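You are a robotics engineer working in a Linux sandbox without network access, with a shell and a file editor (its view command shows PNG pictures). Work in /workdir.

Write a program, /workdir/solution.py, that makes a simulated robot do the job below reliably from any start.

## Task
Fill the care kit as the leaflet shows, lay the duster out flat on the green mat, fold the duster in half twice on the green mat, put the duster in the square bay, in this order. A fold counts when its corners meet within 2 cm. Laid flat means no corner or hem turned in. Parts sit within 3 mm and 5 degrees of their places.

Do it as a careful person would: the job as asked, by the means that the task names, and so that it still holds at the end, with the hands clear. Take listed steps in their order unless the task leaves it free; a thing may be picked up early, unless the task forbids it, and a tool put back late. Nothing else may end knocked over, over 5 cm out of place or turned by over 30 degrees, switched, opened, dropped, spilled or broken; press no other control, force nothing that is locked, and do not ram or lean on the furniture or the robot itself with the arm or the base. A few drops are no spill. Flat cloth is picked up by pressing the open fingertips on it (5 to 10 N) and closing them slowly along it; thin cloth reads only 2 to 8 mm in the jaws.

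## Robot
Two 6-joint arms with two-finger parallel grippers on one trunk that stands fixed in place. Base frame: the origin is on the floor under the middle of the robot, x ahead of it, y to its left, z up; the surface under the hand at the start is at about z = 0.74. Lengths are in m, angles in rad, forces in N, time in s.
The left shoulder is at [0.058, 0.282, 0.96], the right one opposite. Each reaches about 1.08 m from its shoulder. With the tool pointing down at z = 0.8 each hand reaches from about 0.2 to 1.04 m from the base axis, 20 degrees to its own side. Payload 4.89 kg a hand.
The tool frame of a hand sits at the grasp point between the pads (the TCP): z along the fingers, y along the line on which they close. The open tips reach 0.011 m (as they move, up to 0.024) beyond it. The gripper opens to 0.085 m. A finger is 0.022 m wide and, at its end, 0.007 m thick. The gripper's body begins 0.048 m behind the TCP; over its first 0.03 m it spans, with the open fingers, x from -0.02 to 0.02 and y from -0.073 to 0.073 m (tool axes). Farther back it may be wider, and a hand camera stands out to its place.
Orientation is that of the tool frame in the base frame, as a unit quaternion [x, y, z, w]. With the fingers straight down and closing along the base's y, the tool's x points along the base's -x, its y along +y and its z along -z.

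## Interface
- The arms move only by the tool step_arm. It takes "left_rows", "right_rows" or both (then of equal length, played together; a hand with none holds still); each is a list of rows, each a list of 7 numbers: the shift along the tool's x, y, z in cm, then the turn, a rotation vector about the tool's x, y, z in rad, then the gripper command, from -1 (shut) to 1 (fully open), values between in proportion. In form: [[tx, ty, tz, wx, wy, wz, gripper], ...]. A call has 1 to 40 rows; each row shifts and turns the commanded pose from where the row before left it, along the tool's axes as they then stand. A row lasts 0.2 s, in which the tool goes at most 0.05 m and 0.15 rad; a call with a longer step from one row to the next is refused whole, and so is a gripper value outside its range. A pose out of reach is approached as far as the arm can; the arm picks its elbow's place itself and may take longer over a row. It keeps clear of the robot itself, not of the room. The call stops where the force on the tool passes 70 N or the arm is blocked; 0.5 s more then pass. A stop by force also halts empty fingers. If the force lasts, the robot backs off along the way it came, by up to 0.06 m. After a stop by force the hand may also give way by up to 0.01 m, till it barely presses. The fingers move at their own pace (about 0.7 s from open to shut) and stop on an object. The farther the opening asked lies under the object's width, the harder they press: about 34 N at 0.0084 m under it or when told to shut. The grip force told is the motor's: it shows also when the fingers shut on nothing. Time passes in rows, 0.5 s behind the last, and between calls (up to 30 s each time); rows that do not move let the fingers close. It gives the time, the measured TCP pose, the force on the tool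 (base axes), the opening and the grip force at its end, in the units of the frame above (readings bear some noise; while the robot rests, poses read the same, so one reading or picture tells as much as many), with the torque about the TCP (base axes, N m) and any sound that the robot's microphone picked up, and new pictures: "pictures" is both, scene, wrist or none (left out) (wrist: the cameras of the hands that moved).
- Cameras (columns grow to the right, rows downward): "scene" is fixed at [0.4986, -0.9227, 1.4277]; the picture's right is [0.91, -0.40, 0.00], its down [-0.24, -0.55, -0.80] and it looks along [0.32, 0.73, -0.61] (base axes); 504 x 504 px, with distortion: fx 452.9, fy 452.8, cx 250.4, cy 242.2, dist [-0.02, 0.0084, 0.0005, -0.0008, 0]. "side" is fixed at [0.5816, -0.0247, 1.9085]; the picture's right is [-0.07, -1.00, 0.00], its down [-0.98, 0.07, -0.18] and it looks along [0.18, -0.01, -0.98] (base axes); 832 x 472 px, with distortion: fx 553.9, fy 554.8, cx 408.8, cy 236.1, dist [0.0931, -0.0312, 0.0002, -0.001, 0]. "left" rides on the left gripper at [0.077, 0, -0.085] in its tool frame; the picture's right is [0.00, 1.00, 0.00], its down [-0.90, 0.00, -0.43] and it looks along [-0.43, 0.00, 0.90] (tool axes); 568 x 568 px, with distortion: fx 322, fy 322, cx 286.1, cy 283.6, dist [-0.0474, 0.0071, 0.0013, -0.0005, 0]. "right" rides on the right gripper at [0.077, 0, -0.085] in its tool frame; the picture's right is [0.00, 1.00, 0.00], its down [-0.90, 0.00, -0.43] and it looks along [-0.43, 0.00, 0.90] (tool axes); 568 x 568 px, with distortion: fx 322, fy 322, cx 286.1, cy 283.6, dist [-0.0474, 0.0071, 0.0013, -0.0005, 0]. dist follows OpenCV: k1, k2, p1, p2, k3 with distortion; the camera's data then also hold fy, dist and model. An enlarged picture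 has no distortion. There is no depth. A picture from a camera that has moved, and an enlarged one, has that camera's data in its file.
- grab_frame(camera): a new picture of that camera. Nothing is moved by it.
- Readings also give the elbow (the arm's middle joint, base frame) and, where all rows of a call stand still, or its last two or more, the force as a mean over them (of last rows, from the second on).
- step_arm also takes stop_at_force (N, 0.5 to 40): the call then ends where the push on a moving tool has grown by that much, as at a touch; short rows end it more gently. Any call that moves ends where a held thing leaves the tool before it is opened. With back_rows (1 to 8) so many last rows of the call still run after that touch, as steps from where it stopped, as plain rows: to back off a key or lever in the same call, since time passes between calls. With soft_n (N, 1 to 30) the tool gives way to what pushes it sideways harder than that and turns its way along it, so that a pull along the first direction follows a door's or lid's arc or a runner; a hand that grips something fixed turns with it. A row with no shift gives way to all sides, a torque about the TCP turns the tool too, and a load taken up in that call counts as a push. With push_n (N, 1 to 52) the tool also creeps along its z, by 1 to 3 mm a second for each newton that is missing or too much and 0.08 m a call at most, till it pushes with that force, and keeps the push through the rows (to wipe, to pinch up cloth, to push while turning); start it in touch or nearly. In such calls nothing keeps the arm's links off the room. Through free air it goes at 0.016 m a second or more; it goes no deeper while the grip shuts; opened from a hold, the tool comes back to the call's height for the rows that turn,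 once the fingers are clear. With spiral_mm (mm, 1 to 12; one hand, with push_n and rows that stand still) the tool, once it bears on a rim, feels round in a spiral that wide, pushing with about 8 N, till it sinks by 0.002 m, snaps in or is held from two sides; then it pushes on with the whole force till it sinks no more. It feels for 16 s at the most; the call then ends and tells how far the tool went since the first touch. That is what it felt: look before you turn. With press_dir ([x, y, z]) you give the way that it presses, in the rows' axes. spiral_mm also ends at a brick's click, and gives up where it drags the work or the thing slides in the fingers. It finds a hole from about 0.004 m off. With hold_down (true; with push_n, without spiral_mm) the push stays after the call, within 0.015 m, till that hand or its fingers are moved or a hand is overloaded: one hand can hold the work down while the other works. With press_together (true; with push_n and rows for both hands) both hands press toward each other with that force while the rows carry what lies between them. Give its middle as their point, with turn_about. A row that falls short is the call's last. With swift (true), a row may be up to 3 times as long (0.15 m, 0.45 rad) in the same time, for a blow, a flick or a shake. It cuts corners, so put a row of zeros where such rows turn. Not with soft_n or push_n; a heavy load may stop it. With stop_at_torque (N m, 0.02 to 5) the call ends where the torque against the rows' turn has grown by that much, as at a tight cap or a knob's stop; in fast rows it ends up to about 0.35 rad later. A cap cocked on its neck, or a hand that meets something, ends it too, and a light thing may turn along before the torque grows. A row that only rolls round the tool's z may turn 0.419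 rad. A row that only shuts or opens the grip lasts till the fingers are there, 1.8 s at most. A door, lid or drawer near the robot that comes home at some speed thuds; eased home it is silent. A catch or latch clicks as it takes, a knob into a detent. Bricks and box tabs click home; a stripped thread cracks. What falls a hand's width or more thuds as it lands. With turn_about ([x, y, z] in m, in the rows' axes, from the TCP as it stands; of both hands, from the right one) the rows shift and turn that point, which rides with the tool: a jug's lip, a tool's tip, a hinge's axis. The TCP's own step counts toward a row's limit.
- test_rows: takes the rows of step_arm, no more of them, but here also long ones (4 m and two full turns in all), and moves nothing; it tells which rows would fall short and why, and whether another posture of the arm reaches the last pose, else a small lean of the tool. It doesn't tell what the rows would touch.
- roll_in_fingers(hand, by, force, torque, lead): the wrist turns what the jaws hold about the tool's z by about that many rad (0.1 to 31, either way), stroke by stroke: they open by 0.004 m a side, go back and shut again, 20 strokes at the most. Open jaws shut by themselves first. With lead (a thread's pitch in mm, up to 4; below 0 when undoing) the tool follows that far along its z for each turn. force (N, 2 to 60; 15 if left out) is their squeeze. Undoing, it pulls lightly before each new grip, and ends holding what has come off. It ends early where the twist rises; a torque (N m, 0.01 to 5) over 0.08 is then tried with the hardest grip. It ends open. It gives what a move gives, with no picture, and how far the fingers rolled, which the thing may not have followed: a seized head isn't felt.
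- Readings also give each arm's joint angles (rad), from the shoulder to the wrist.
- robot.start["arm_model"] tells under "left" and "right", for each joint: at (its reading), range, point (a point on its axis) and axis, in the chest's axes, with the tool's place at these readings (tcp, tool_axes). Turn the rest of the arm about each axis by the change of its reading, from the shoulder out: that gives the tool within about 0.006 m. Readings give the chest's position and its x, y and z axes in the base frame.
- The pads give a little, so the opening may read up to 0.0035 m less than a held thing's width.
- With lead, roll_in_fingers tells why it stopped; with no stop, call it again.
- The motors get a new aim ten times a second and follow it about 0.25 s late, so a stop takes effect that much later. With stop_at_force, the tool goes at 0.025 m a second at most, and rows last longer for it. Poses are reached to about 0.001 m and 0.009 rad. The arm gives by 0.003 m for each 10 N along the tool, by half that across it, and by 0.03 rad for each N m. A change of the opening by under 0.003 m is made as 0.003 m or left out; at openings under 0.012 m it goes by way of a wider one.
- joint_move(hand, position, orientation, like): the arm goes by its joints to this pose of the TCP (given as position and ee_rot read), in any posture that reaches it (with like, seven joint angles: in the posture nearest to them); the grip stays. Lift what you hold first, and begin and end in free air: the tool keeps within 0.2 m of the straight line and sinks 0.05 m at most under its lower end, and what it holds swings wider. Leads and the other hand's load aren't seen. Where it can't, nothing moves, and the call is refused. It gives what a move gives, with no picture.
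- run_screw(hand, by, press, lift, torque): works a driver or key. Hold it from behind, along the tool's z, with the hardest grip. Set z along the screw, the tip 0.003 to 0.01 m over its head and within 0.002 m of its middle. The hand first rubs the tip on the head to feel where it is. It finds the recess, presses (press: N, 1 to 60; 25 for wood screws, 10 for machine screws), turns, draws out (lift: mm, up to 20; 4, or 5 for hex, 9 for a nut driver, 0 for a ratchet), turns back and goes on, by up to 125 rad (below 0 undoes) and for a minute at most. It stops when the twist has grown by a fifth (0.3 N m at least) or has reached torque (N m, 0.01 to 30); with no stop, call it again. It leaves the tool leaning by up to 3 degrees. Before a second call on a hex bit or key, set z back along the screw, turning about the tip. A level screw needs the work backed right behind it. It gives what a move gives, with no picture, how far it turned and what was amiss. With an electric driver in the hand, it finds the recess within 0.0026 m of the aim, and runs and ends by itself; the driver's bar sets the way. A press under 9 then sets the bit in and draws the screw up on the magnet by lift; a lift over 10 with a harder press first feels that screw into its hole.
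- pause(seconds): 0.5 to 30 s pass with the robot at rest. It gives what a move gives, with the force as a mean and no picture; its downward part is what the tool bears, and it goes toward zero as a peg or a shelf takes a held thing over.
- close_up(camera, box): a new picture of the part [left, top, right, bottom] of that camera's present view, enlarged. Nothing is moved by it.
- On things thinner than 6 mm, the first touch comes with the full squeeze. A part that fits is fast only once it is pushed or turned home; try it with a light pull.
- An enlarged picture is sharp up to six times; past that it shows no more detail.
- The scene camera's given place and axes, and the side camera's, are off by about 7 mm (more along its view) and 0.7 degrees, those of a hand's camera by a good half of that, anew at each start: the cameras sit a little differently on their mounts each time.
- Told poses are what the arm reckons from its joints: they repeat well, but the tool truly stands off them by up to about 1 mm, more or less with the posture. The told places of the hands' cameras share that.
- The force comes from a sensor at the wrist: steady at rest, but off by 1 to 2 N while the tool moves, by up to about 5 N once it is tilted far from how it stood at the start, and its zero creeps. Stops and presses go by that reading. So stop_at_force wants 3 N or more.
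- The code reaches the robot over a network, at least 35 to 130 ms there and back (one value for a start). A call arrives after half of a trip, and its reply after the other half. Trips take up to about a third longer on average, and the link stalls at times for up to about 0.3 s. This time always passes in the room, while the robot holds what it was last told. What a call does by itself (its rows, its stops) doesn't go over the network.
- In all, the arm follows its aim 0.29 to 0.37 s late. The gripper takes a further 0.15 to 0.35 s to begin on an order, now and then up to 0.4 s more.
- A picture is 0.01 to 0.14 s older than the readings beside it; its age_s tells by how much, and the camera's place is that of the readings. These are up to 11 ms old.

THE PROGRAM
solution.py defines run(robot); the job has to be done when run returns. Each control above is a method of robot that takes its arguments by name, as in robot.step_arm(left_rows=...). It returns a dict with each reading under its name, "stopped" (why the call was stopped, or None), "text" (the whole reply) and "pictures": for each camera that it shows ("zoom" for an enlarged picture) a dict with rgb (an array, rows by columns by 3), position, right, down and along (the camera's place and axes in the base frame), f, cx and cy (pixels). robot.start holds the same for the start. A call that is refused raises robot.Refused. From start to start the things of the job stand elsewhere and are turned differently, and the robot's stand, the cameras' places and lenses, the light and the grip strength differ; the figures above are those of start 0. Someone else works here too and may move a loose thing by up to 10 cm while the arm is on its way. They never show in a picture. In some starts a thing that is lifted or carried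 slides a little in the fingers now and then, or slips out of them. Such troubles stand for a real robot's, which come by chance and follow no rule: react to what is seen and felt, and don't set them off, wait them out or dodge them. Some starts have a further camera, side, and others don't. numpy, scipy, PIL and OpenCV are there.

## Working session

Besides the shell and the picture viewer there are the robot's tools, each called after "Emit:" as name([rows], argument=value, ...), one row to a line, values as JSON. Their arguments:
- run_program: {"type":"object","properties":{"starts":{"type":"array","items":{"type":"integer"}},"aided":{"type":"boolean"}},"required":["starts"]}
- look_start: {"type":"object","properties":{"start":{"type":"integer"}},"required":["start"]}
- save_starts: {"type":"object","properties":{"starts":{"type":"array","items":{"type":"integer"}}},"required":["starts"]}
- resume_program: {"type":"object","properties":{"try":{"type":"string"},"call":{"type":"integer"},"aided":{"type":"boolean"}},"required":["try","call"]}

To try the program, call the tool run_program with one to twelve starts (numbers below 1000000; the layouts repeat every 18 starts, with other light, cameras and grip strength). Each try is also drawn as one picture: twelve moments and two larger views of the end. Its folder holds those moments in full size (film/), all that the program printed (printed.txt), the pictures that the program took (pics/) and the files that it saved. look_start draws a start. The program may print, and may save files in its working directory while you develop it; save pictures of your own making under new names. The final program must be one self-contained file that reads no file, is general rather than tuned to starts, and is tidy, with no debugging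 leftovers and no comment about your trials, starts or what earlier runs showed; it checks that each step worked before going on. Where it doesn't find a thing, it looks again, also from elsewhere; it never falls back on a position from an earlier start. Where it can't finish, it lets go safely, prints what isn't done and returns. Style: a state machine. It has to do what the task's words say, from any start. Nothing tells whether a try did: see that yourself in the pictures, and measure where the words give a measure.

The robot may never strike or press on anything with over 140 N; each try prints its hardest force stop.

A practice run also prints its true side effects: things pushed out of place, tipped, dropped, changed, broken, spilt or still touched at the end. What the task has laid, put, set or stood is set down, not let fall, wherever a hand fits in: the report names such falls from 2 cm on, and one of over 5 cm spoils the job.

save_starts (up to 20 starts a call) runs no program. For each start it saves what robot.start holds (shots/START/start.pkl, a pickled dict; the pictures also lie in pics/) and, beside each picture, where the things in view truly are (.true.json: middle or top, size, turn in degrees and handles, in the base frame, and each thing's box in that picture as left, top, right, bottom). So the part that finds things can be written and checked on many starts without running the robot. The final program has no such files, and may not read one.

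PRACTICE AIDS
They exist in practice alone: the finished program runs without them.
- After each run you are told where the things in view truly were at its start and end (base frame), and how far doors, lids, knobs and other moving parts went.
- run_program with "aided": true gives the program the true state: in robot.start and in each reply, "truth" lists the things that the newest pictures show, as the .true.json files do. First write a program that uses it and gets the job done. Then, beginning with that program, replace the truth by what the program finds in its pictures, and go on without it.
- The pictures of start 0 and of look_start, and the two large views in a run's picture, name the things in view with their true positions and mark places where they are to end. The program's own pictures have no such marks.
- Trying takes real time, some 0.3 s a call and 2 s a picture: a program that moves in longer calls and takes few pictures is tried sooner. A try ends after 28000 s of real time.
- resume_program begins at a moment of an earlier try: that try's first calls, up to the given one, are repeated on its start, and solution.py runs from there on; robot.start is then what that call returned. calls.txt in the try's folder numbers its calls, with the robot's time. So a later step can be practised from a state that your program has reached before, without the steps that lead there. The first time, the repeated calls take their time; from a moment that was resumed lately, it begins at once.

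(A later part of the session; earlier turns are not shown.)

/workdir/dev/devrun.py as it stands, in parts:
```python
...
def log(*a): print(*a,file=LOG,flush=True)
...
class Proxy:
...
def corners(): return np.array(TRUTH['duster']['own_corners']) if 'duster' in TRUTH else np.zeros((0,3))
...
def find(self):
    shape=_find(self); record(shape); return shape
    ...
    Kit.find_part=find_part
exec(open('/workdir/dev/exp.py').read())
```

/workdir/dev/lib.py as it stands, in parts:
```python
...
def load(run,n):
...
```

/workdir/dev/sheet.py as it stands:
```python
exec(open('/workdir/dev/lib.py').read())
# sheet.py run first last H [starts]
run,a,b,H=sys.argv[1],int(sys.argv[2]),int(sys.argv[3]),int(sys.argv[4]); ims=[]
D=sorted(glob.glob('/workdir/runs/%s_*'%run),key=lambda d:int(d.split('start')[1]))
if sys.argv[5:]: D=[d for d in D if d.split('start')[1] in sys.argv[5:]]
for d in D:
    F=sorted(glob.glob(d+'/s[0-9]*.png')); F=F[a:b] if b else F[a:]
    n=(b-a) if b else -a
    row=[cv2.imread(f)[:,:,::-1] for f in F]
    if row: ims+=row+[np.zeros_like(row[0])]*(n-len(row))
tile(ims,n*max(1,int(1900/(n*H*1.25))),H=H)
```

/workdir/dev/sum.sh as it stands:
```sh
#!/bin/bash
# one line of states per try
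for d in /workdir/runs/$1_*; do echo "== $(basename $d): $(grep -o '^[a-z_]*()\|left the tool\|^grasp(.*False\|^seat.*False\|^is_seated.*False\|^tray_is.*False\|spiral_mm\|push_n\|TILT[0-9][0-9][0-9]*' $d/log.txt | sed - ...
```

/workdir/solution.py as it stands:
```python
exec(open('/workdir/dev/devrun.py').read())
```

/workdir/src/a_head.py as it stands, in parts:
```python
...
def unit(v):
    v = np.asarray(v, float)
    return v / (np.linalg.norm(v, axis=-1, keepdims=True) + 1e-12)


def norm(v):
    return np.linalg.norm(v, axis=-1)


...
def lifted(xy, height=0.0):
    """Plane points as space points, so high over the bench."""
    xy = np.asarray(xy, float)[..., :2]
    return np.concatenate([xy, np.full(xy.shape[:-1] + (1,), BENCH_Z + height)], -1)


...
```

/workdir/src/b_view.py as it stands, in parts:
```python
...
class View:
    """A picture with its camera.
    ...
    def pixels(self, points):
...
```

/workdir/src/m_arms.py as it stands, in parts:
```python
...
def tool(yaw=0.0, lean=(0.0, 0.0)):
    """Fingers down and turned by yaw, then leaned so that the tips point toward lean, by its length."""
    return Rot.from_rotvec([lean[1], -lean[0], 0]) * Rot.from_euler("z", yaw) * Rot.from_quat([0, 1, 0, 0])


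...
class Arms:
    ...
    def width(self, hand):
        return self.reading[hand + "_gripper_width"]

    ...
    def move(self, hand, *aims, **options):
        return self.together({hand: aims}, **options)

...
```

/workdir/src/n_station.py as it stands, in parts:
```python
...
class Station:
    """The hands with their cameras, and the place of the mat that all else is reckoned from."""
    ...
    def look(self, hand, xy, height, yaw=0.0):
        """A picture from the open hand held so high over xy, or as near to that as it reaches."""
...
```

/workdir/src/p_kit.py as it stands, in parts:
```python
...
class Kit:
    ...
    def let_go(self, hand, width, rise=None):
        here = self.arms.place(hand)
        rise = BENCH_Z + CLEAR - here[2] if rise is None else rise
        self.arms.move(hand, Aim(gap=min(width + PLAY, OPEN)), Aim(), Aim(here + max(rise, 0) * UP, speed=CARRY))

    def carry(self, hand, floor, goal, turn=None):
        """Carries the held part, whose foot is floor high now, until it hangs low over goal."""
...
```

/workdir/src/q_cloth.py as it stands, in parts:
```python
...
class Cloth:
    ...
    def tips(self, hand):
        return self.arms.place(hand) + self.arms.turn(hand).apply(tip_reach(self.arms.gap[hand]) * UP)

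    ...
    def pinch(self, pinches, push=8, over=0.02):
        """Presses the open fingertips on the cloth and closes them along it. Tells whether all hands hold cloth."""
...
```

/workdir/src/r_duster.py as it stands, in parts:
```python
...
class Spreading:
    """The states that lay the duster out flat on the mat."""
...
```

Emit:
run_program(starts=[0,1,17,21,30,38,44,58,63,68], aided=true)

```text
start 0: the program ran to its end; ended at 294 s after 124 calls; force stops 0; side effects: none; picture: runs/018_start0/film.png
truly, at the start (base frame, m): wax tin middle [0.717, 0.124, 0.753], turned -7.0 degrees; horsehair brush middle [0.655, 0.313, 0.756], turned 100.0 degrees; balm bottle middle [0.783, 0.352, 0.779], turned 119.0 degrees; edge slicker middle [0.623, 0.407, 0.771], turned -7.0 degrees; duster middle [0.932, 0.204, 0.762], its own corners [[0.94, 0.323, 0.745], [0.909, 0.206, 0.741], [1.024, 0.117, 0.741], [0.875, 0.274, 0.76]], 20% lying open; green mat top [0.79, -0.11, 0.74], turned -90.0 degrees; square bay top [0.738, -0.42, 0.745], turned -90.0 degrees; care kit tray middle [0.78, -0.42, 0.751], turned -90.0 degrees
truly, at the end (base frame, m): wax tin middle [0.713, 0.119, 0.753], turned -7.0 degrees; horsehair brush middle [0.655, 0.313, 0.756], turned 100.0 degrees; balm bottle middle [0.783, 0.352, 0.779], turned 119.0 degrees; edge slicker middle [0.623, 0.407, 0.771], turned -7.0 degrees; duster middle [0.775, -0.028, 0.744], its own corners [[0.91, 0.118, 0.75], [0.876, -0.138, 0.741], [0.634, -0.181, 0.749], [0.642, 0.104, 0.746]], 92% lying open; green mat top [0.79, -0.11, 0.74], turned -90.0 degrees; square bay top [0.738, -0.42, 0.745], turned -90.0 degrees; care kit tray middle [0.78, -0.42, 0.751], turned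 -90.0 degrees; door lever middle [0.389, 0.672, 1.021], turned to -0.0 degrees (shut 0.0, open 40.0)
truly, parts that move: door lever turns from 0 (shut) to 40 (open) degrees: -0 at the start, -0 to -0 on the way, -0 at the end

start 1: the program ran to its end; ended at 281 s after 113 calls; force stops 0; side effects: none; picture: runs/018_start1/film.png
truly, at the start (base frame, m): wax tin middle [0.648, 0.208, 0.753], turned 125.0 degrees; horsehair brush middle [0.775, 0.412, 0.756], turned -111.0 degrees; balm bottle middle [0.661, 0.297, 0.779], turned -122.0 degrees; edge slicker middle [0.644, 0.377, 0.771], turned 76.0 degrees; duster middle [0.904, 0.266, 0.764], its own corners [[0.924, 0.386, 0.745], [0.893, 0.266, 0.741], [0.989, 0.158, 0.741], [0.868, 0.337, 0.78]], 20% lying open; green mat top [0.79, -0.01, 0.74], turned -90.0 degrees; square bay top [0.738, -0.32, 0.745], turned -90.0 degrees; care kit tray middle [0.78, -0.32, 0.751], turned -90.0 degrees; door lever middle [0.389, 0.772, 1.021], turned to -0.0 degrees (shut 0.0, open 40.0)
truly, at the end (base frame, m): wax tin middle [0.754, 0.165, 0.753], turned 131.0 degrees; horsehair brush middle [0.775, 0.412, 0.756], turned -111.0 degrees; balm bottle middle [0.67, 0.555, 0.757], turned -20.0 degrees; edge slicker middle [0.644, 0.377, 0.771], turned 76.0 degrees; duster middle [0.777, 0.054, 0.745], its own corners [[0.843, 0.199, 0.749], [0.681, 0.189, 0.745], [0.635, -0.077, 0.742], [0.786, -0.072, 0.744]], 74% lying open; green mat top [0.79, -0.01, 0.74], turned -90.0 degrees; square bay top [0.738, -0.32, 0.745], turned -90.0 degrees; care kit tray middle [0.78, -0.32, 0.751], turned -90.0 degrees; door lever middle [0.389, 0.772, 1.021], turned to -0.0 degrees (shut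 0.0, open 40.0)
truly, parts that move: door lever turns from 0 (shut) to 40 (open) degrees: -0 at the start, -0 to -0 on the way, -0 at the end

start 17: the program ran to its end; ended at 313 s after 127 calls; force stops 0; side effects: none; picture: runs/018_start17/film.png
truly, at the start (base frame, m): wax tin middle [0.643, 0.333, 0.753], turned -113.0 degrees; horsehair brush middle [0.741, 0.527, 0.756], turned -109.0 degrees; balm bottle middle [0.827, 0.547, 0.779], turned -77.0 degrees; edge slicker middle [0.606, 0.447, 0.771], turned 14.0 degrees; duster middle [0.877, 0.313, 0.76], its own corners [[0.825, 0.404, 0.741], [0.87, 0.322, 0.741], [0.99, 0.241, 0.741], [0.8, 0.305, 0.741]], 24% lying open; green mat top [0.79, 0.09, 0.74], turned -90.0 degrees; square bay top [0.738, -0.22, 0.745], turned -90.0 degrees; care kit tray middle [0.78, -0.22, 0.751], turned -90.0 degrees; door lever middle [0.389, 0.872, 1.021], turned to -0.0 degrees (shut 0.0, open 40.0)
truly, at the end (base frame, m): wax tin middle [0.621, 0.709, 0.753], turned -24.0 degrees; horsehair brush middle [0.741, 0.527, 0.756], turned -109.0 degrees; balm bottle middle [0.827, 0.547, 0.779], turned -77.0 degrees; edge slicker middle [0.606, 0.447, 0.771], turned 14.0 degrees; duster middle [0.751, 0.092, 0.742], its own corners [[0.885, -0.057, 0.751], [0.601, -0.045, 0.741], [0.614, 0.245, 0.741], [0.879, 0.215, 0.753]], 97% lying open; green mat top [0.79, 0.09, 0.74], turned -90.0 degrees; square bay top [0.738, -0.22, 0.745], turned -90.0 degrees; care kit tray middle [0.78, -0.22, 0.751], turned -90.0 degrees
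truly, parts that move: door lever turns from 0 (shut) to 40 (open) degrees: -0 at the start, -0 to -0 on the way, -0 at the end

start 21: the program ran to its end; ended at 326 s after 125 calls; force stops 0; side effects: none; picture: runs/018_start21/film.png
truly, at the start (base frame, m): wax tin middle [0.725, 0.244, 0.753], turned -62.0 degrees; horsehair brush middle [0.645, 0.254, 0.756], turned 6.0 degrees; balm bottle middle [0.671, 0.442, 0.779], turned -17.0 degrees; edge slicker middle [0.757, 0.354, 0.771], turned 117.0 degrees; duster middle [0.907, 0.333, 0.762], its own corners [[0.869, 0.446, 0.741], [0.887, 0.329, 0.741], [0.985, 0.302, 0.742], [0.839, 0.326, 0.741]], 18% lying open; green mat top [0.79, 0.04, 0.74], turned -90.0 degrees; square bay top [0.738, -0.27, 0.745], turned -90.0 degrees; care kit tray middle [0.78, -0.27, 0.751], turned -90.0 degrees
truly, at the end (base frame, m): wax tin middle [0.619, 0.656, 0.753], turned 19.0 degrees; horsehair brush middle [0.69, 0.659, 0.756], turned -180.0 degrees; balm bottle middle [0.76, 0.659, 0.779], turned 73.0 degrees; edge slicker middle [0.831, 0.658, 0.771], turned -153.0 degrees; duster middle [0.767, 0.033, 0.742], its own corners [[0.622, 0.183, 0.741], [0.638, -0.095, 0.741], [0.907, -0.117, 0.741], [0.908, 0.176, 0.743]], 98% lying open; green mat top [0.79, 0.04, 0.74], turned -90.0 degrees; square bay top [0.738, -0.27, 0.745], turned -90.0 degrees; care kit tray middle [0.78, -0.27, 0.751], turned -90.0 degrees; door lever middle [0.389, 0.822, 1.021], turned to -0.0 degrees (shut 0.0, open 40.0)
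truly, parts that move: door lever turns from 0 (shut) to 40 (open) degrees: -0 at the start, -0 to -0 on the way, -0 at the end

start 30: the program ran to its end; ended at 303 s after 124 calls; force stops 0; side effects: none; picture: runs/018_start30/film.png
truly, at the start (base frame, m): wax tin middle [0.638, 0.283, 0.753], turned 171.0 degrees; horsehair brush middle [0.66, 0.391, 0.756], turned -31.0 degrees; balm bottle middle [0.79, 0.308, 0.779], turned -112.0 degrees; edge slicker middle [0.718, 0.26, 0.771], turned 170.0 degrees; duster middle [0.933, 0.228, 0.76], its own corners [[0.951, 0.367, 0.742], [0.92, 0.235, 0.741], [1.015, 0.11, 0.741], [0.846, 0.225, 0.742]], 28% lying open; green mat top [0.79, -0.06, 0.74], turned -90.0 degrees; square bay top [0.738, -0.37, 0.745], turned -90.0 degrees; door lever middle [0.389, 0.722, 1.021], turned to -0.0 degrees (shut 0.0, open 40.0); care kit tray middle [0.78, -0.37, 0.751], turned -90.0 degrees
truly, at the end (base frame, m): wax tin middle [0.638, 0.283, 0.753], turned 171.0 degrees; horsehair brush middle [0.66, 0.391, 0.756], turned -31.0 degrees; balm bottle middle [0.628, 0.557, 0.779], turned -27.0 degrees; edge slicker middle [0.645, 0.585, 0.752], turned -129.0 degrees; duster middle [0.77, -0.016, 0.742], its own corners [[0.631, 0.131, 0.746], [0.905, 0.121, 0.741], [0.914, -0.164, 0.741], [0.636, -0.141, 0.741]], 96% lying open; green mat top [0.79, -0.06, 0.74], turned -90.0 degrees; square bay top [0.738, -0.37, 0.745], turned -90.0 degrees; care kit tray middle [0.78, -0.37, 0.751], turned -90.0 degrees; door lever middle [0.389, 0.722, 1.021], turned to -0.0 degrees (shut 0.0, open 40.0)
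truly, parts that move: door lever turns from 0 (shut) to 40 (open) degrees: -0 at the start, -0 to -0 on the way, -0 at the end

start 38: the program ran to its end; ended at 284 s after 115 calls; force stops 0; side effects: none; picture: runs/018_start38/film.png
truly, at the start (base frame, m): wax tin middle [0.65, 0.256, 0.753], turned -92.0 degrees; horsehair brush middle [0.724, 0.436, 0.756], turned 81.0 degrees; balm bottle middle [0.719, 0.243, 0.779], turned 159.0 degrees; edge slicker middle [0.715, 0.308, 0.771], turned 84.0 degrees; duster middle [0.882, 0.293, 0.758], its own corners [[0.834, 0.402, 0.741], [0.89, 0.309, 0.741], [0.984, 0.25, 0.741], [0.81, 0.273, 0.741]], 23% lying open; green mat top [0.79, -0.01, 0.74], turned -90.0 degrees; square bay top [0.738, -0.32, 0.745], turned -90.0 degrees; care kit tray middle [0.78, -0.32, 0.751], turned -90.0 degrees
truly, at the end (base frame, m): wax tin middle [0.65, 0.256, 0.753], turned -92.0 degrees; horsehair brush middle [0.724, 0.436, 0.756], turned 81.0 degrees; balm bottle middle [0.626, 0.607, 0.779], turned -114.0 degrees; edge slicker middle [0.797, 0.403, 0.752], turned 116.0 degrees; duster middle [0.705, 0.002, 0.746], its own corners [[0.677, 0.185, 0.753], [0.851, 0.076, 0.741], [0.799, -0.167, 0.743], [0.695, -0.064, 0.742]], 63% lying open; green mat top [0.79, -0.01, 0.74], turned -90.0 degrees; square bay top [0.738, -0.32, 0.745], turned -90.0 degrees; care kit tray middle [0.78, -0.32, 0.751], turned -90.0 degrees; door lever middle [0.389, 0.772, 1.021], turned to -0.0 degrees (shut 0.0, open 40.0)
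truly, parts that move: door lever turns from 0 (shut) to 40 (open) degrees: -0 at the start, -0 to -0 on the way, -0 at the end

start 44: the program ran to its end; ended at 339 s after 136 calls; force stops 0; side effects: none; picture: runs/018_start44/film.png
truly, at the start (base frame, m): wax tin middle [0.599, 0.109, 0.753], turned -32.0 degrees; horsehair brush middle [0.726, 0.311, 0.756], turned 166.0 degrees; balm bottle middle [0.708, 0.154, 0.779], turned -64.0 degrees; edge slicker middle [0.606, 0.276, 0.771], turned 16.0 degrees; duster middle [0.925, 0.159, 0.758], its own corners [[0.902, 0.267, 0.741], [0.908, 0.163, 0.741], [1.028, 0.046, 0.741], [0.827, 0.156, 0.741]], 31% lying open; green mat top [0.79, -0.11, 0.74], turned -90.0 degrees; square bay top [0.738, -0.42, 0.745], turned -90.0 degrees
truly, at the end (base frame, m): wax tin middle [0.661, 0.517, 0.753], turned 173.0 degrees; horsehair brush middle [0.739, 0.476, 0.756], turned 178.0 degrees; balm bottle middle [0.833, 0.483, 0.757], turned 86.0 degrees; edge slicker middle [0.606, 0.276, 0.771], turned 16.0 degrees; duster middle [0.777, -0.039, 0.742], its own corners [[0.927, 0.103, 0.741], [0.863, -0.175, 0.747], [0.635, -0.181, 0.757], [0.644, 0.102, 0.741]], 96% lying open; green mat top [0.79, -0.11, 0.74], turned -90.0 degrees; square bay top [0.738, -0.42, 0.745], turned -90.0 degrees; care kit tray middle [0.78, -0.42, 0.751], turned -90.0 degrees

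start 58: the program ran to its end; ended at 309 s after 124 calls; force stops 0; side effects: none; picture: runs/018_start58/film.png
truly, at the start (base frame, m): wax tin middle [0.737, 0.375, 0.753], turned -107.0 degrees; horsehair brush middle [0.655, 0.277, 0.756], turned 103.0 degrees; balm bottle middle [0.735, 0.095, 0.779], turned -133.0 degrees; edge slicker middle [0.689, 0.195, 0.771], turned -44.0 degrees; duster middle [0.901, 0.139, 0.76], its own corners [[0.847, 0.231, 0.741], [0.878, 0.127, 0.741], [1.02, 0.078, 0.746], [0.834, 0.138, 0.741]], 20% lying open; green mat top [0.79, -0.11, 0.74], turned -90.0 degrees; square bay top [0.738, -0.42, 0.745], turned -90.0 degrees; care kit tray middle [0.78, -0.42, 0.751], turned -90.0 degrees; door lever middle [0.389, 0.672, 1.021], turned to -0.0 degrees (shut 0.0, open 40.0)
truly, at the end (base frame, m): wax tin middle [0.737, 0.375, 0.753], turned -107.0 degrees; horsehair brush middle [0.621, 0.501, 0.756], turned 176.0 degrees; balm bottle middle [0.691, 0.424, 0.757], turned -2.0 degrees; edge slicker middle [0.752, 0.45, 0.752], turned -3.0 degrees; duster middle [0.722, -0.089, 0.745], its own corners [[0.745, -0.28, 0.744], [0.876, -0.054, 0.755], [0.661, 0.103, 0.77], [0.712, -0.168, 0.742]], 69% lying open; green mat top [0.79, -0.11, 0.74], turned -90.0 degrees; square bay top [0.738, -0.42, 0.745], turned -90.0 degrees; care kit tray middle [0.78, -0.42, 0.751], turned -90.0 degrees; door lever middle [0.389, 0.672, 1.021], turned to -0.0 degrees (shut 0.0, open 40.0)
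truly, parts that move: door lever turns from 0 (shut) to 40 (open) degrees: -0 at the start, -0 to -0 on the way, -0 at the end

start 63: the program ran to its end; ended at 329 s after 131 calls; force stops 0; side effects: none; picture: runs/018_start63/film.png
truly, at the start (base frame, m): wax tin middle [0.632, 0.248, 0.753], turned 54.0 degrees; horsehair brush middle [0.633, 0.386, 0.756], turned -170.0 degrees; balm bottle middle [0.713, 0.309, 0.779], turned 73.0 degrees; edge slicker middle [0.752, 0.253, 0.771], turned 0.0 degrees; duster middle [0.918, 0.38, 0.761], its own corners [[0.906, 0.497, 0.742], [0.922, 0.397, 0.741], [1.011, 0.267, 0.741], [0.853, 0.414, 0.748]], 20% lying open; green mat top [0.79, 0.04, 0.74], turned -90.0 degrees; square bay top [0.738, -0.27, 0.745], turned -90.0 degrees; care kit tray middle [0.78, -0.27, 0.751], turned -90.0 degrees; door lever middle [0.389, 0.822, 1.021], turned to -0.0 degrees (shut 0.0, open 40.0)
truly, at the end (base frame, m): wax tin middle [0.621, 0.658, 0.753], turned 143.0 degrees; horsehair brush middle [0.633, 0.386, 0.756], turned -170.0 degrees; balm bottle middle [0.689, 0.661, 0.779], turned 164.0 degrees; edge slicker middle [0.759, 0.659, 0.771], turned 89.0 degrees; duster middle [0.747, 0.026, 0.743], its own corners [[0.666, -0.118, 0.741], [0.646, 0.159, 0.741], [0.889, 0.169, 0.741], [0.884, -0.123, 0.741]], 86% lying open; green mat top [0.79, 0.04, 0.74], turned -90.0 degrees; square bay top [0.738, -0.27, 0.745], turned -90.0 degrees; care kit tray middle [0.78, -0.27, 0.751], turned -90.0 degrees
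truly, parts that move: door lever turns from 0 (shut) to 40 (open) degrees: -0 at the start, -0 to -0 on the way, -0 at the end

start 68: the program ran to its end; ended at 318 s after 128 calls; force stops 0; side effects: none; picture: runs/018_start68/film.png
truly, at the start (base frame, m): wax tin middle [0.64, 0.196, 0.753], turned -151.0 degrees; horsehair brush middle [0.778, 0.348, 0.756], turned -78.0 degrees; balm bottle middle [0.756, 0.424, 0.779], turned -45.0 degrees; edge slicker middle [0.648, 0.368, 0.771], turned -122.0 degrees; duster middle [0.892, 0.254, 0.76], its own corners [[0.863, 0.378, 0.743], [0.895, 0.267, 0.741], [0.993, 0.186, 0.741], [0.82, 0.257, 0.741]], 25% lying open; green mat top [0.79, -0.01, 0.74], turned -90.0 degrees; square bay top [0.738, -0.32, 0.745], turned -90.0 degrees; care kit tray middle [0.78, -0.32, 0.751], turned -90.0 degrees
truly, at the end (base frame, m): wax tin middle [0.627, 0.606, 0.753], turned -63.0 degrees; horsehair brush middle [0.691, 0.613, 0.756], turned 7.0 degrees; balm bottle middle [0.756, 0.424, 0.779], turned -45.0 degrees; edge slicker middle [0.648, 0.368, 0.771], turned -122.0 degrees; duster middle [0.743, 0.005, 0.743], its own corners [[0.658, 0.148, 0.765], [0.642, -0.115, 0.746], [0.871, -0.14, 0.757], [0.884, 0.137, 0.746]], 83% lying open; green mat top [0.79, -0.01, 0.74], turned -90.0 degrees; square bay top [0.738, -0.32, 0.745], turned -90.0 degrees; care kit tray middle [0.78, -0.32, 0.751], turned -90.0 degrees
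```

```bash
cd /workdir; dev/sum.sh 018 | sed 's/push_n //g; s/survey //g'; python dev/sheet.py 018 0 8 190
```

```text
== 018_start0: left the tool lay_by_corner pull_taut lay_by_hem lay_by_corner pull_taut lay_by_hem lay_by_corner pull_taut lay_by_hem pull_taut lay_by_hem 
== 018_start1: TILT90 lay_by_corner TILT90 lay_by_hem TILT90 pull_taut lay_by_hem TILT90 lay_by_hem TILT90 pull_taut lay_by_hem TILT90 lay_by_hem TILT90 left the tool lay_by_hem TILT90 
== 018_start17: lay_by_corner pull_taut lay_by_hem pull_taut lay_by_hem pull_taut lay_by_hem pull_taut lay_by_hem pull_taut lay_by_hem pull_taut lay_by_hem 
== 018_start21: lay_by_corner pull_taut lay_by_hem lay_by_hem lay_by_hem lay_by_hem left the tool lay_by_hem lay_by_hem 
== 018_start30: TILT90 lay_by_corner TILT90 lay_by_corner TILT90 pull_taut lay_by_hem TILT90 pull_taut lay_by_hem TILT90 pull_taut lay_by_hem TILT90 pull_taut lay_by_hem TILT90 pull_taut lay_by_hem TILT90 
== 018_start38: left the tool TILT90 lay_by_corner TILT90 lay_by_corner TILT90 lay_by_hem TILT90 lay_by_corner TILT90 pull_taut lay_by_hem TILT90 lay_by_hem TILT90 pull_taut lay_by_hem TILT90 
== 018_start44: TILT180 TILT90 TILT180 TILT90 lay_by_corner TILT180 TILT90 pull_taut lay_by_hem TILT180 TILT90 lay_by_corner TILT180 TILT90 pull_taut lay_by_hem TILT180 TILT90 lay_by_hem TILT180 TILT90 pull_taut lay_by_hem TILT180 TILT90 pull_taut lay_by_hem TILT180 TILT90 TILT180 TILT90 
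== 018_start58: TILT90 lay_by_corner TILT90 pull_taut lay_by_hem TILT90 lay_by_hem TILT90 pull_taut lay_by_hem TILT90 lay_by_corner TILT90 pull_taut lay_by_hem TILT90 left the tool lay_by_hem TILT90 
== 018_start63: lay_by_corner lay_by_hem lay_by_corner pull_taut lay_by_hem pull_taut lay_by_hem pull_taut lay_by_hem lay_by_hem 
== 018_start68: lay_by_corner pull_taut lay_by_hem pull_taut lay_by_hem lay_by_corner lay_by_corner lay_by_corner pull_taut lay_by_hem 
```

View /workdir/dev/m.png

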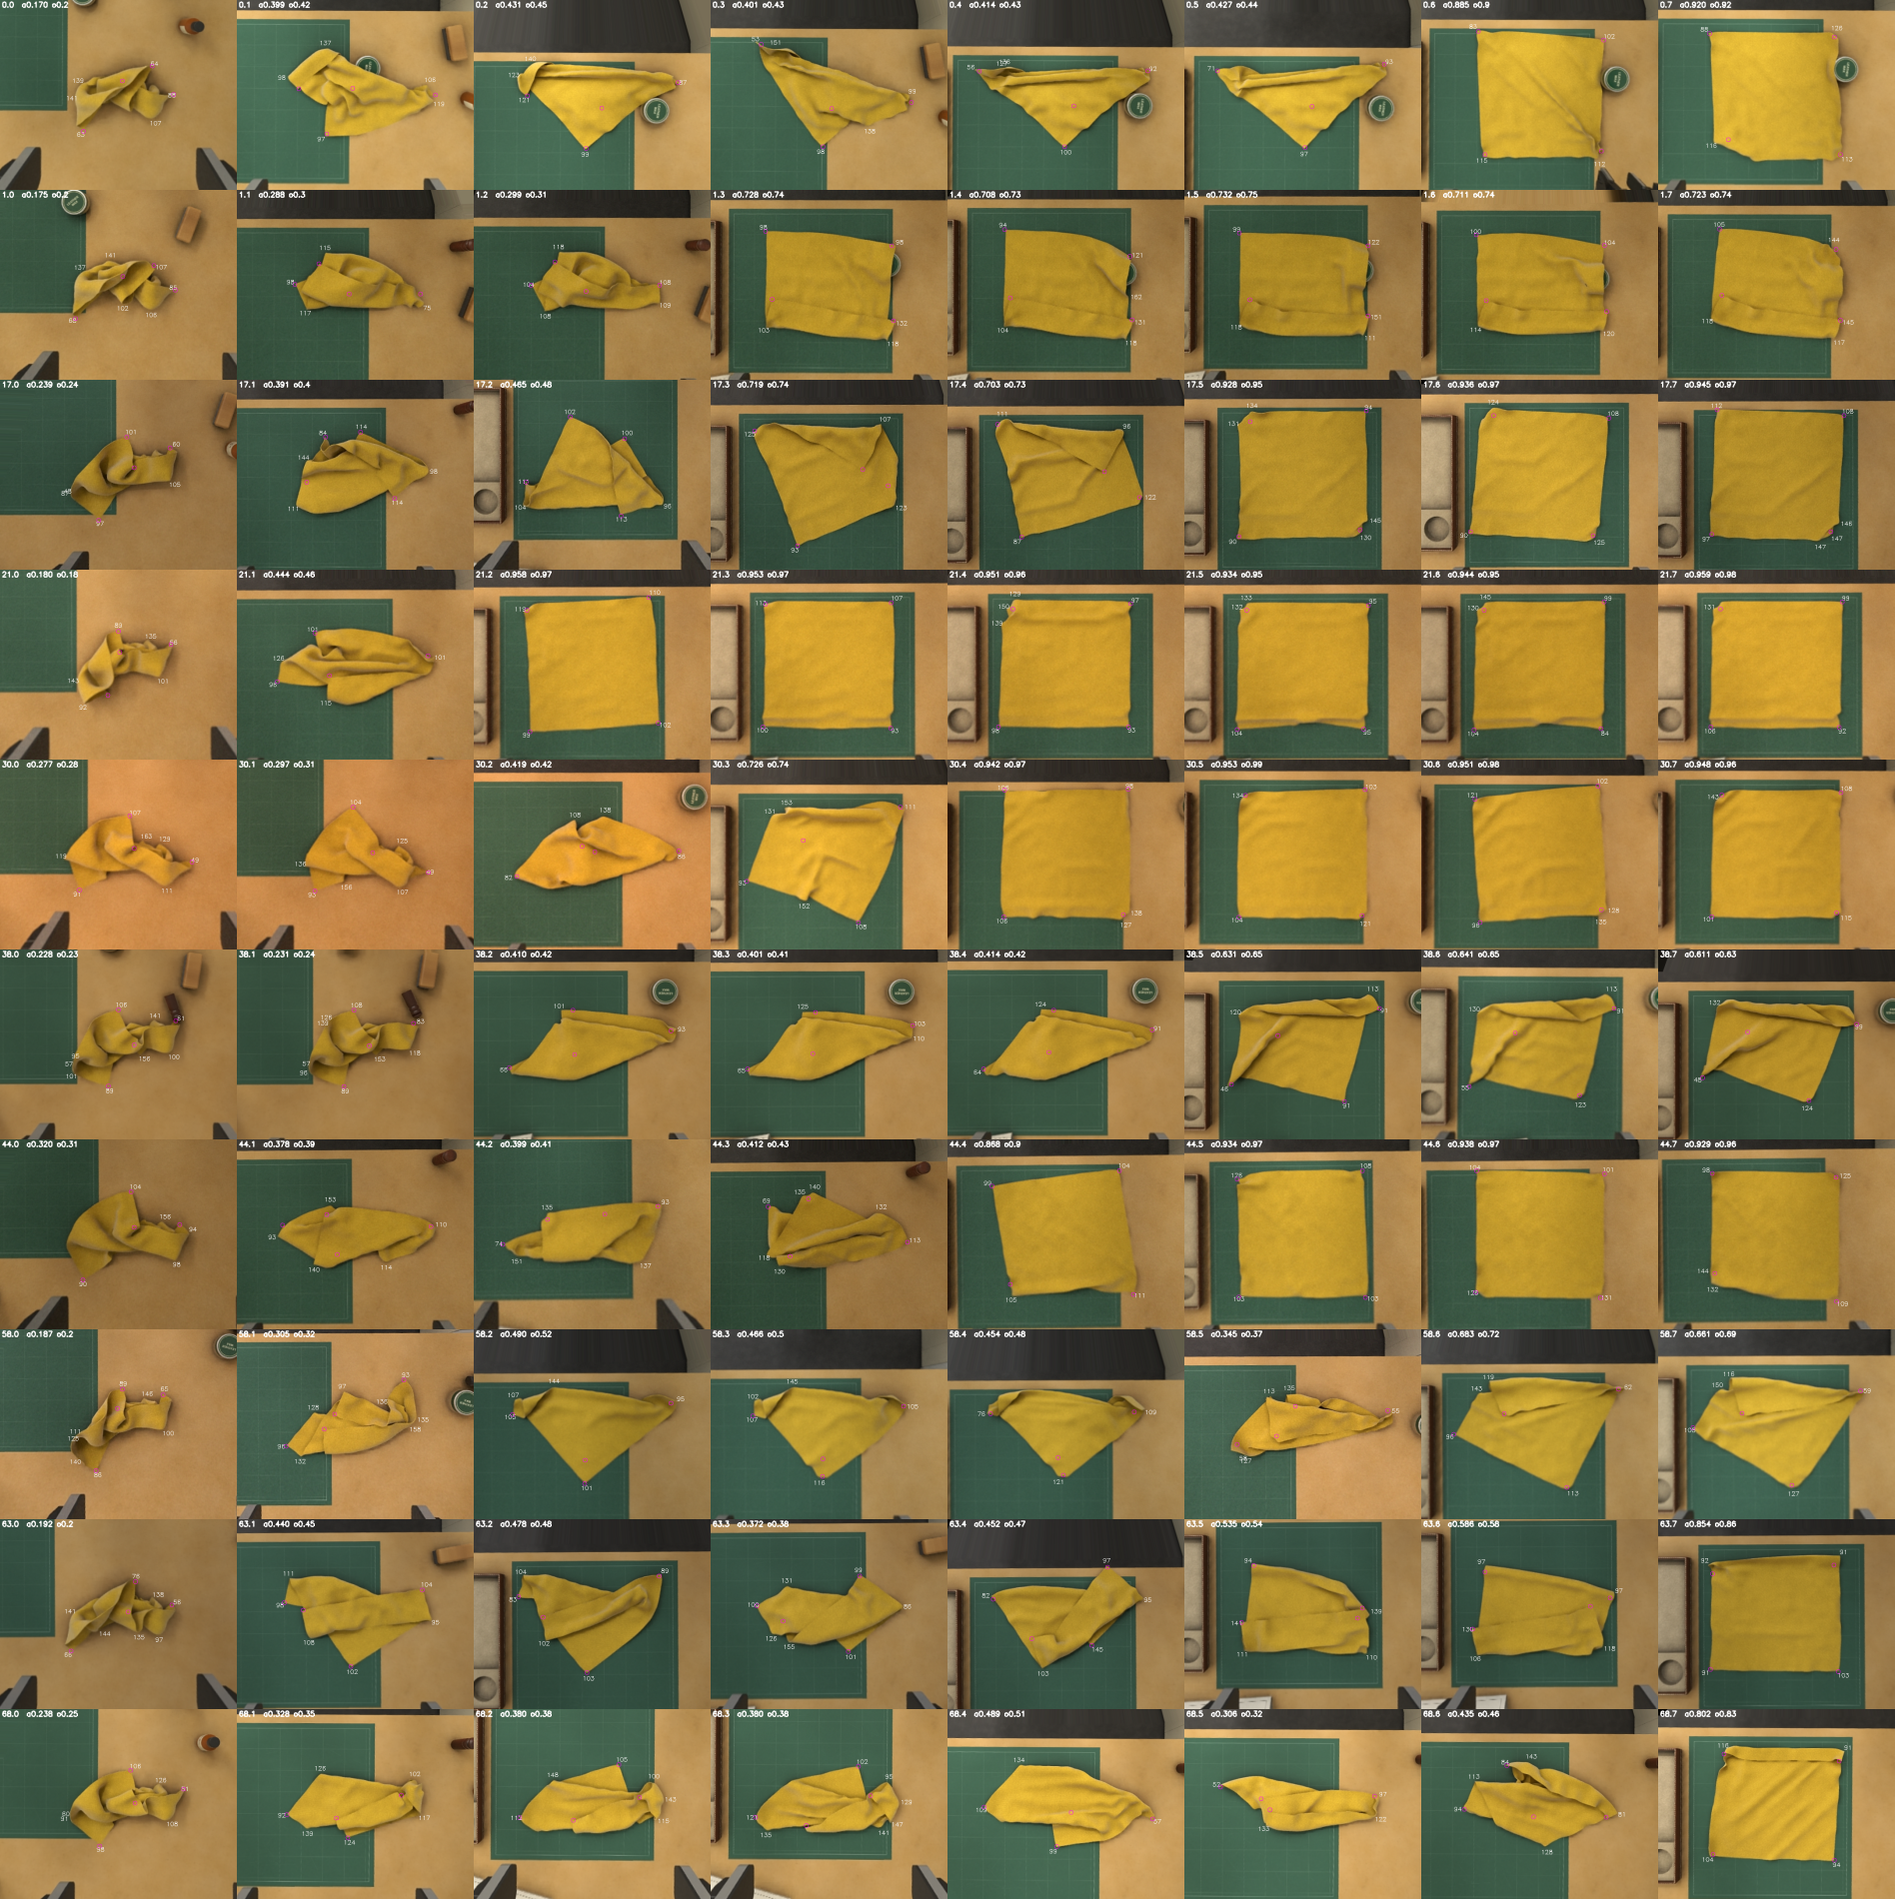

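```bash
cd /workdir && python dev/sheet.py 018 4 8 380 17 21 30 44; cat > dev/pinches.py <<'E'
import re,sys,glob,ast
for d in sorted(glob.glob('/workdir/runs/%s_*'%sys.argv[1]),key=lambda d:int(d.split('start')[1])):
    L=open(d+'/log.txt').read().split('\n'); out=[]
    for i,l in enumerate(L):
        if l.startswith('SHAPE'): out.append('[%s]'%l.split()[1])
        if l.startswith('pinch('):
            w=re.findall(r' w([\d.]+)',L[i-1]); w2=re.findall(r' w([\d.]+)',L[i+1]) if 'carry' in L[i+1] else []
            out.append(('H' if ',1)' in l else '')+'/'.join(w)+('>'+'/'.join(w2) if w2 else ' MISS'))
        if l.startswith('carry') and l.endswith('False'): out.append('LOST')
        if l.startswith('pull_taut'): out.append('t'+l.split()[-1][1:5])
    print(d.split('_')[-1],' '.join(out))
E
python dev/pinches.py 018
```

```text
start0 [0] 4.4>2.0 [1] 4.4/4.4>3.6/2.4 t.168 [2] 5.2>2.8 [3] 3.6/2.0>3.6/2.0 t.161 [4] 0.0 MISS [5] 6.4/2.4>3.2/2.4 t.115 [6] 2.0/1.6>2.0/1.6 t.137 [7]
start1 [0] 5.2>2.9 [1] 3.6/0.0 MISS [2] 4.0/1.2>3.6/1.2 t.134 [3] H2.3/0.0 MISS [4] 8.1/3.2>2.9/2.9 t.125 [5] 0.0/0.0 MISS [6] 5.2/0.8>2.3/0.0 LOST [7]
start17 [0] 2.9>2.0 [1] 6.8/6.0>4.8/5.6 t.137 [2] 2.9/2.9>2.9/2.9 t.132 [3] 3.6/3.6>2.9/3.2 t.139 [4] 3.6/4.0>3.2/1.6 t.134 [5] 3.2/9.2>4.0/9.2 t.127 [6] 3.6/4.4>3.6/4.4 t.124 [7]
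start21 [0] 4.0>3.2 [1] 1.6/3.2>1.6/2.9 t.130 [2] H2.4/2.9>2.4/2.9 [3] H2.4/1.9>2.4/1.9 [4] H2.4/2.9>2.4/2.9 [5] 20.3/17.3>0.0/0.0 LOST [6] H2.9/2.4>2.9/2.4 [7]
start30 [0] 1.2>0.4 LOST [1] 2.0>2.0 [2] 6.0/2.9>2.3/2.3 t.121 [3] 2.3/2.0>2.3/2.0 t.126 [4] 4.0/3.2>3.2/3.2 t.126 [5] 2.9/4.4>2.9/2.0 t.128 [6] 3.2/3.2>2.9/3.2 t.126 [7]
start38 [0] 0.0 MISS [1] 2.4>2.0 [2] 1.5/0.0 MISS [3] 0.9>0.9 [4] 2.0/3.3>2.0/1.5 t.139 [5] 2.0/0.0 MISS [6] 2.9/2.4>2.9/2.4 t.148 [7]
start44 [0] 1.9>1.9 [1] 6.1/3.0>2.3/2.3 t.146 [2] 3.4>1.9 [3] 3.0/2.7>2.3/1.5 t.139 [4] H3.0/1.5>2.3/1.5 [5] 3.4/3.0>3.4/2.7 t.129 [6] 2.7/4.9>2.3/1.5 t.136 [7]
start58 [0] 4.8>2.3 [1] 8.5/2.3>2.0/2.0 t.177 [2] 6.4/0.0 MISS [3] 4.0/4.4>1.6/4.4 t.157 [4] 6.8>3.2 [5] 2.9/5.2>2.3/4.4 t.136 [6] 6.4/6.0>0.0/2.3 LOST [7]
start63 [0] 1.7>1.7 [1] H1.9/4.1>1.9/3.6 [2] 3.1>1.2 [3] 4.3/1.9>4.3/1.9 t.153 [4] 3.6/3.1>3.1/2.9 t.125 [5] 4.3/5.3>2.9/4.3 t.122 [6] H3.6/2.9>3.1/2.9 [7]
start68 [0] 3.5>3.5 [1] 4.5/4.0>4.0/1.9 t.137 [2] 3.5/5.1>3.2/4.5 t.134 [3] 4.5>3.2 [4] 2.9>2.9 [5] 4.8>2.9 [6] 9.6/7.2>9.1/4.5 t.113 [7]
```

View /workdir/dev/m.png

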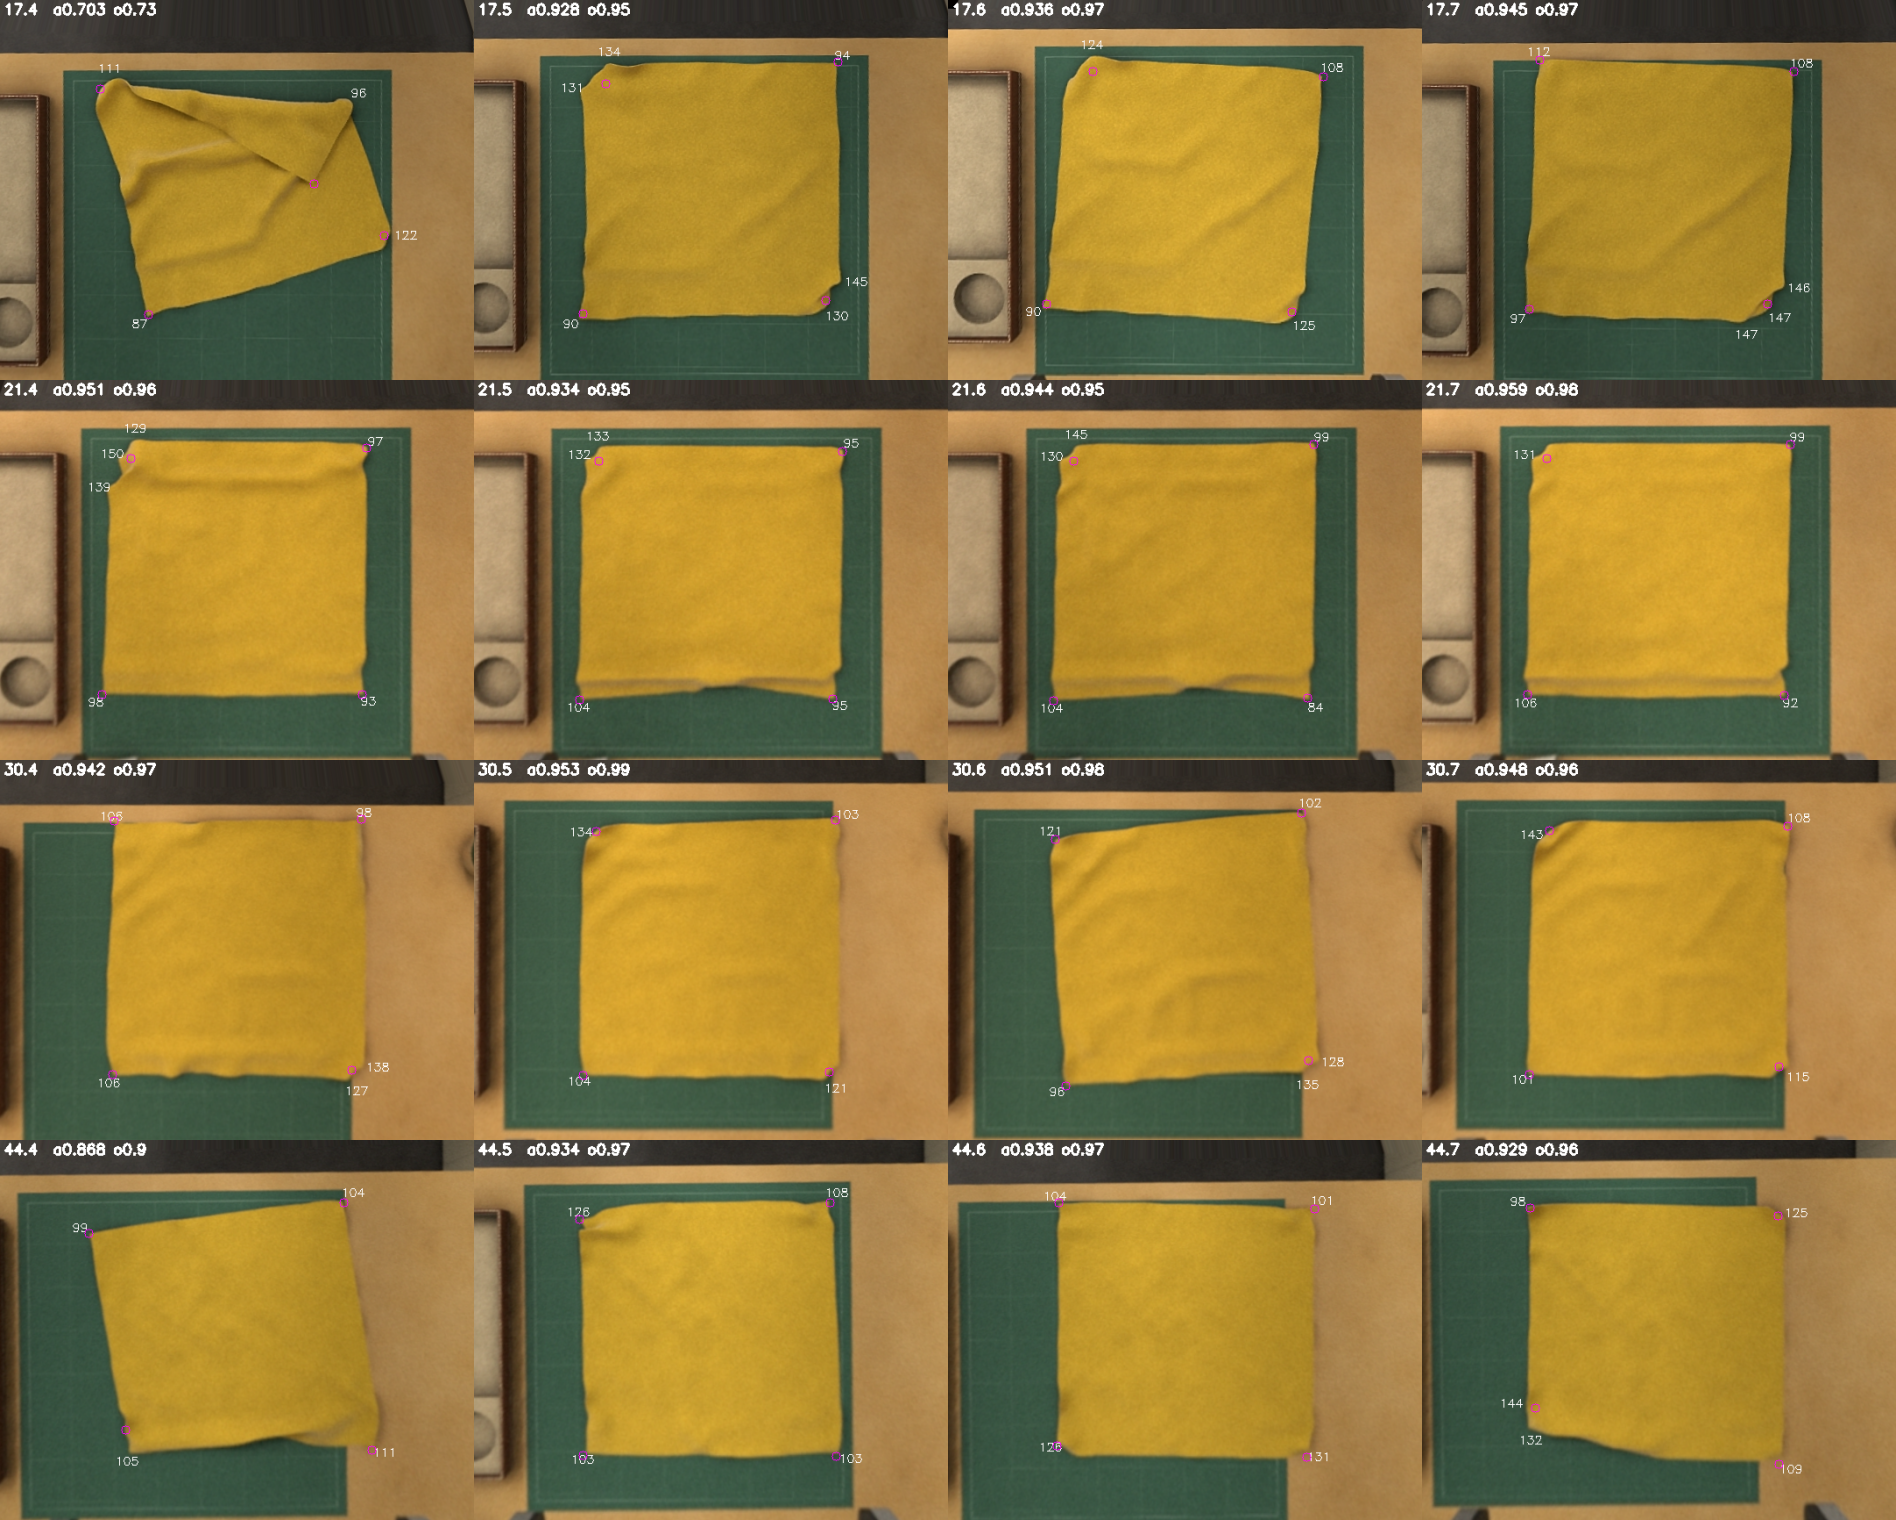

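```bash
cd /workdir && tail -3 runs/018_start21/calls.txt | cut -c1-200; tail -2 runs/018_start17/calls.txt | cut -c1-200; python - <<'E'
p='/workdir/dev/devrun.py'; s=open(p).read()
s=s.replace("exec(open('/workdir/dev/exp.py').read())","""def resumed(robot,run):
    C=pickle.load(open('/workdir/runs/%s/cal.pkl'%run,'rb')); st=Station(Proxy(robot)); st.mount,st.bench,st.mat=C['mount'],C['bench'],C['mat']
    for h in HANDS: st.arms.gap[h]=SHUT if st.arms.width(h)<0.01 else min(st.arms.width(h),OPEN)
    return st
def turn_no(name):
    f='/workdir/dev/count_'+name; n=int(open(f).read()) if os.path.exists(f) else 0; open(f,'w').write(str(n+1)); return n
NZ=[0]
def zoom(st,hand,xy,half=0.04,tag=''):
    v=View(st.robot.grab_frame(camera=hand)['pictures'][hand],mount=st.mount[hand]); u=v.pixels(lifted(xy,0.004)); r=norm(v.pixels(lifted(np.add(xy[:2],(0,half)),0.004))-u)
    box=[int(np.clip(a,0,567)) for a in (u[0]-r,u[1]-r,u[0]+r,u[1]+r)]
    im=np.asarray(st.robot.close_up(camera=hand,box=box)['pictures']['zoom']['rgb']).copy()
    cv2.putText(im,tag,(4,26),0,0.9,(255,255,255),2); cv2.imwrite('z%02d.png'%NZ[0],im[:,:,::-1]); NZ[0]+=1; log('ZOOM',tag,corners().tolist())
exec(open('/workdir/dev/exp.py').read())""")
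open(p,'w').write(s)
E
cat > dev/exp.py <<'E'
def run(robot):
    st=resumed(robot,'018_start21'); sp=Spreading(st,None); cl=sp.cloth; A=st.arms
    sp.last_seen=sp.home; sh=sp.find(); K=corners()[:,:2]; k=K[1]
    st.look('right',k+(0.0,0.0),0.12); zoom(st,'right',k,tag='above')
    A.move('right',Aim(lifted(k+(0.0,-0.02),0.10),tool(np.pi/4,(0.3,0.3)))); zoom(st,'right',k,tag='side')
    # lift the neighbourhood and look underneath, then drag inward
    p=Pinch(k+(0.06,0.045),unit([1,1]),0.04)
    cl.pinch({'right':p}); cl.carry({'right':[(p.xy,0.07)]}); zoom(st,'right',cl.tips('right'),0.07,tag='lifted')
    cl.carry({'right':[(p.xy-0.01,0.035),(p.xy+0.03,0.03)]},speed=0.05); zoom(st,'right',cl.tips('right'),0.07,tag='dragged')
    cl.carry({'right':[(p.xy+0.03,0.06),(p.xy-0.015,0.05)]},speed=0.05)
    cl.let_go({'right':p}); st.look('right',k,0.12); zoom(st,'right',k,tag='after'); sp.find()
E
```

```text
123 322.2 s step_arm
124 322.4 s grab_frame
125 325.8 s step_arm
126 310.0 s grab_frame
127 313.4 s step_arm
```

Emit:
resume_program(try="018_start21", call=124, aided=true)

```text
start 21: the program ran to its end; ended at 376 s after 32 calls; force stops 0; side effects: none; picture: runs/019_start21/film.png
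truly, at the start (base frame, m): wax tin middle [0.725, 0.244, 0.753], turned -62.0 degrees; horsehair brush middle [0.645, 0.254, 0.756], turned 6.0 degrees; balm bottle middle [0.671, 0.442, 0.779], turned -17.0 degrees; edge slicker middle [0.757, 0.354, 0.771], turned 117.0 degrees; duster middle [0.907, 0.333, 0.762], its own corners [[0.869, 0.446, 0.741], [0.887, 0.329, 0.741], [0.985, 0.302, 0.742], [0.839, 0.326, 0.741]], 18% lying open; green mat top [0.79, 0.04, 0.74], turned -90.0 degrees; square bay top [0.738, -0.27, 0.745], turned -90.0 degrees; care kit tray middle [0.78, -0.27, 0.751], turned -90.0 degrees
truly, at the end (base frame, m): wax tin middle [0.619, 0.656, 0.753], turned 19.0 degrees; horsehair brush middle [0.69, 0.659, 0.756], turned -180.0 degrees; balm bottle middle [0.76, 0.659, 0.779], turned 73.0 degrees; edge slicker middle [0.831, 0.658, 0.771], turned -153.0 degrees; duster middle [0.745, 0.009, 0.744], its own corners [[0.594, 0.148, 0.741], [0.714, -0.033, 0.744], [0.873, -0.151, 0.741], [0.884, 0.143, 0.743]], 82% lying open; green mat top [0.79, 0.04, 0.74], turned -90.0 degrees; square bay top [0.738, -0.27, 0.745], turned -90.0 degrees; care kit tray middle [0.78, -0.27, 0.751], turned -90.0 degrees
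```

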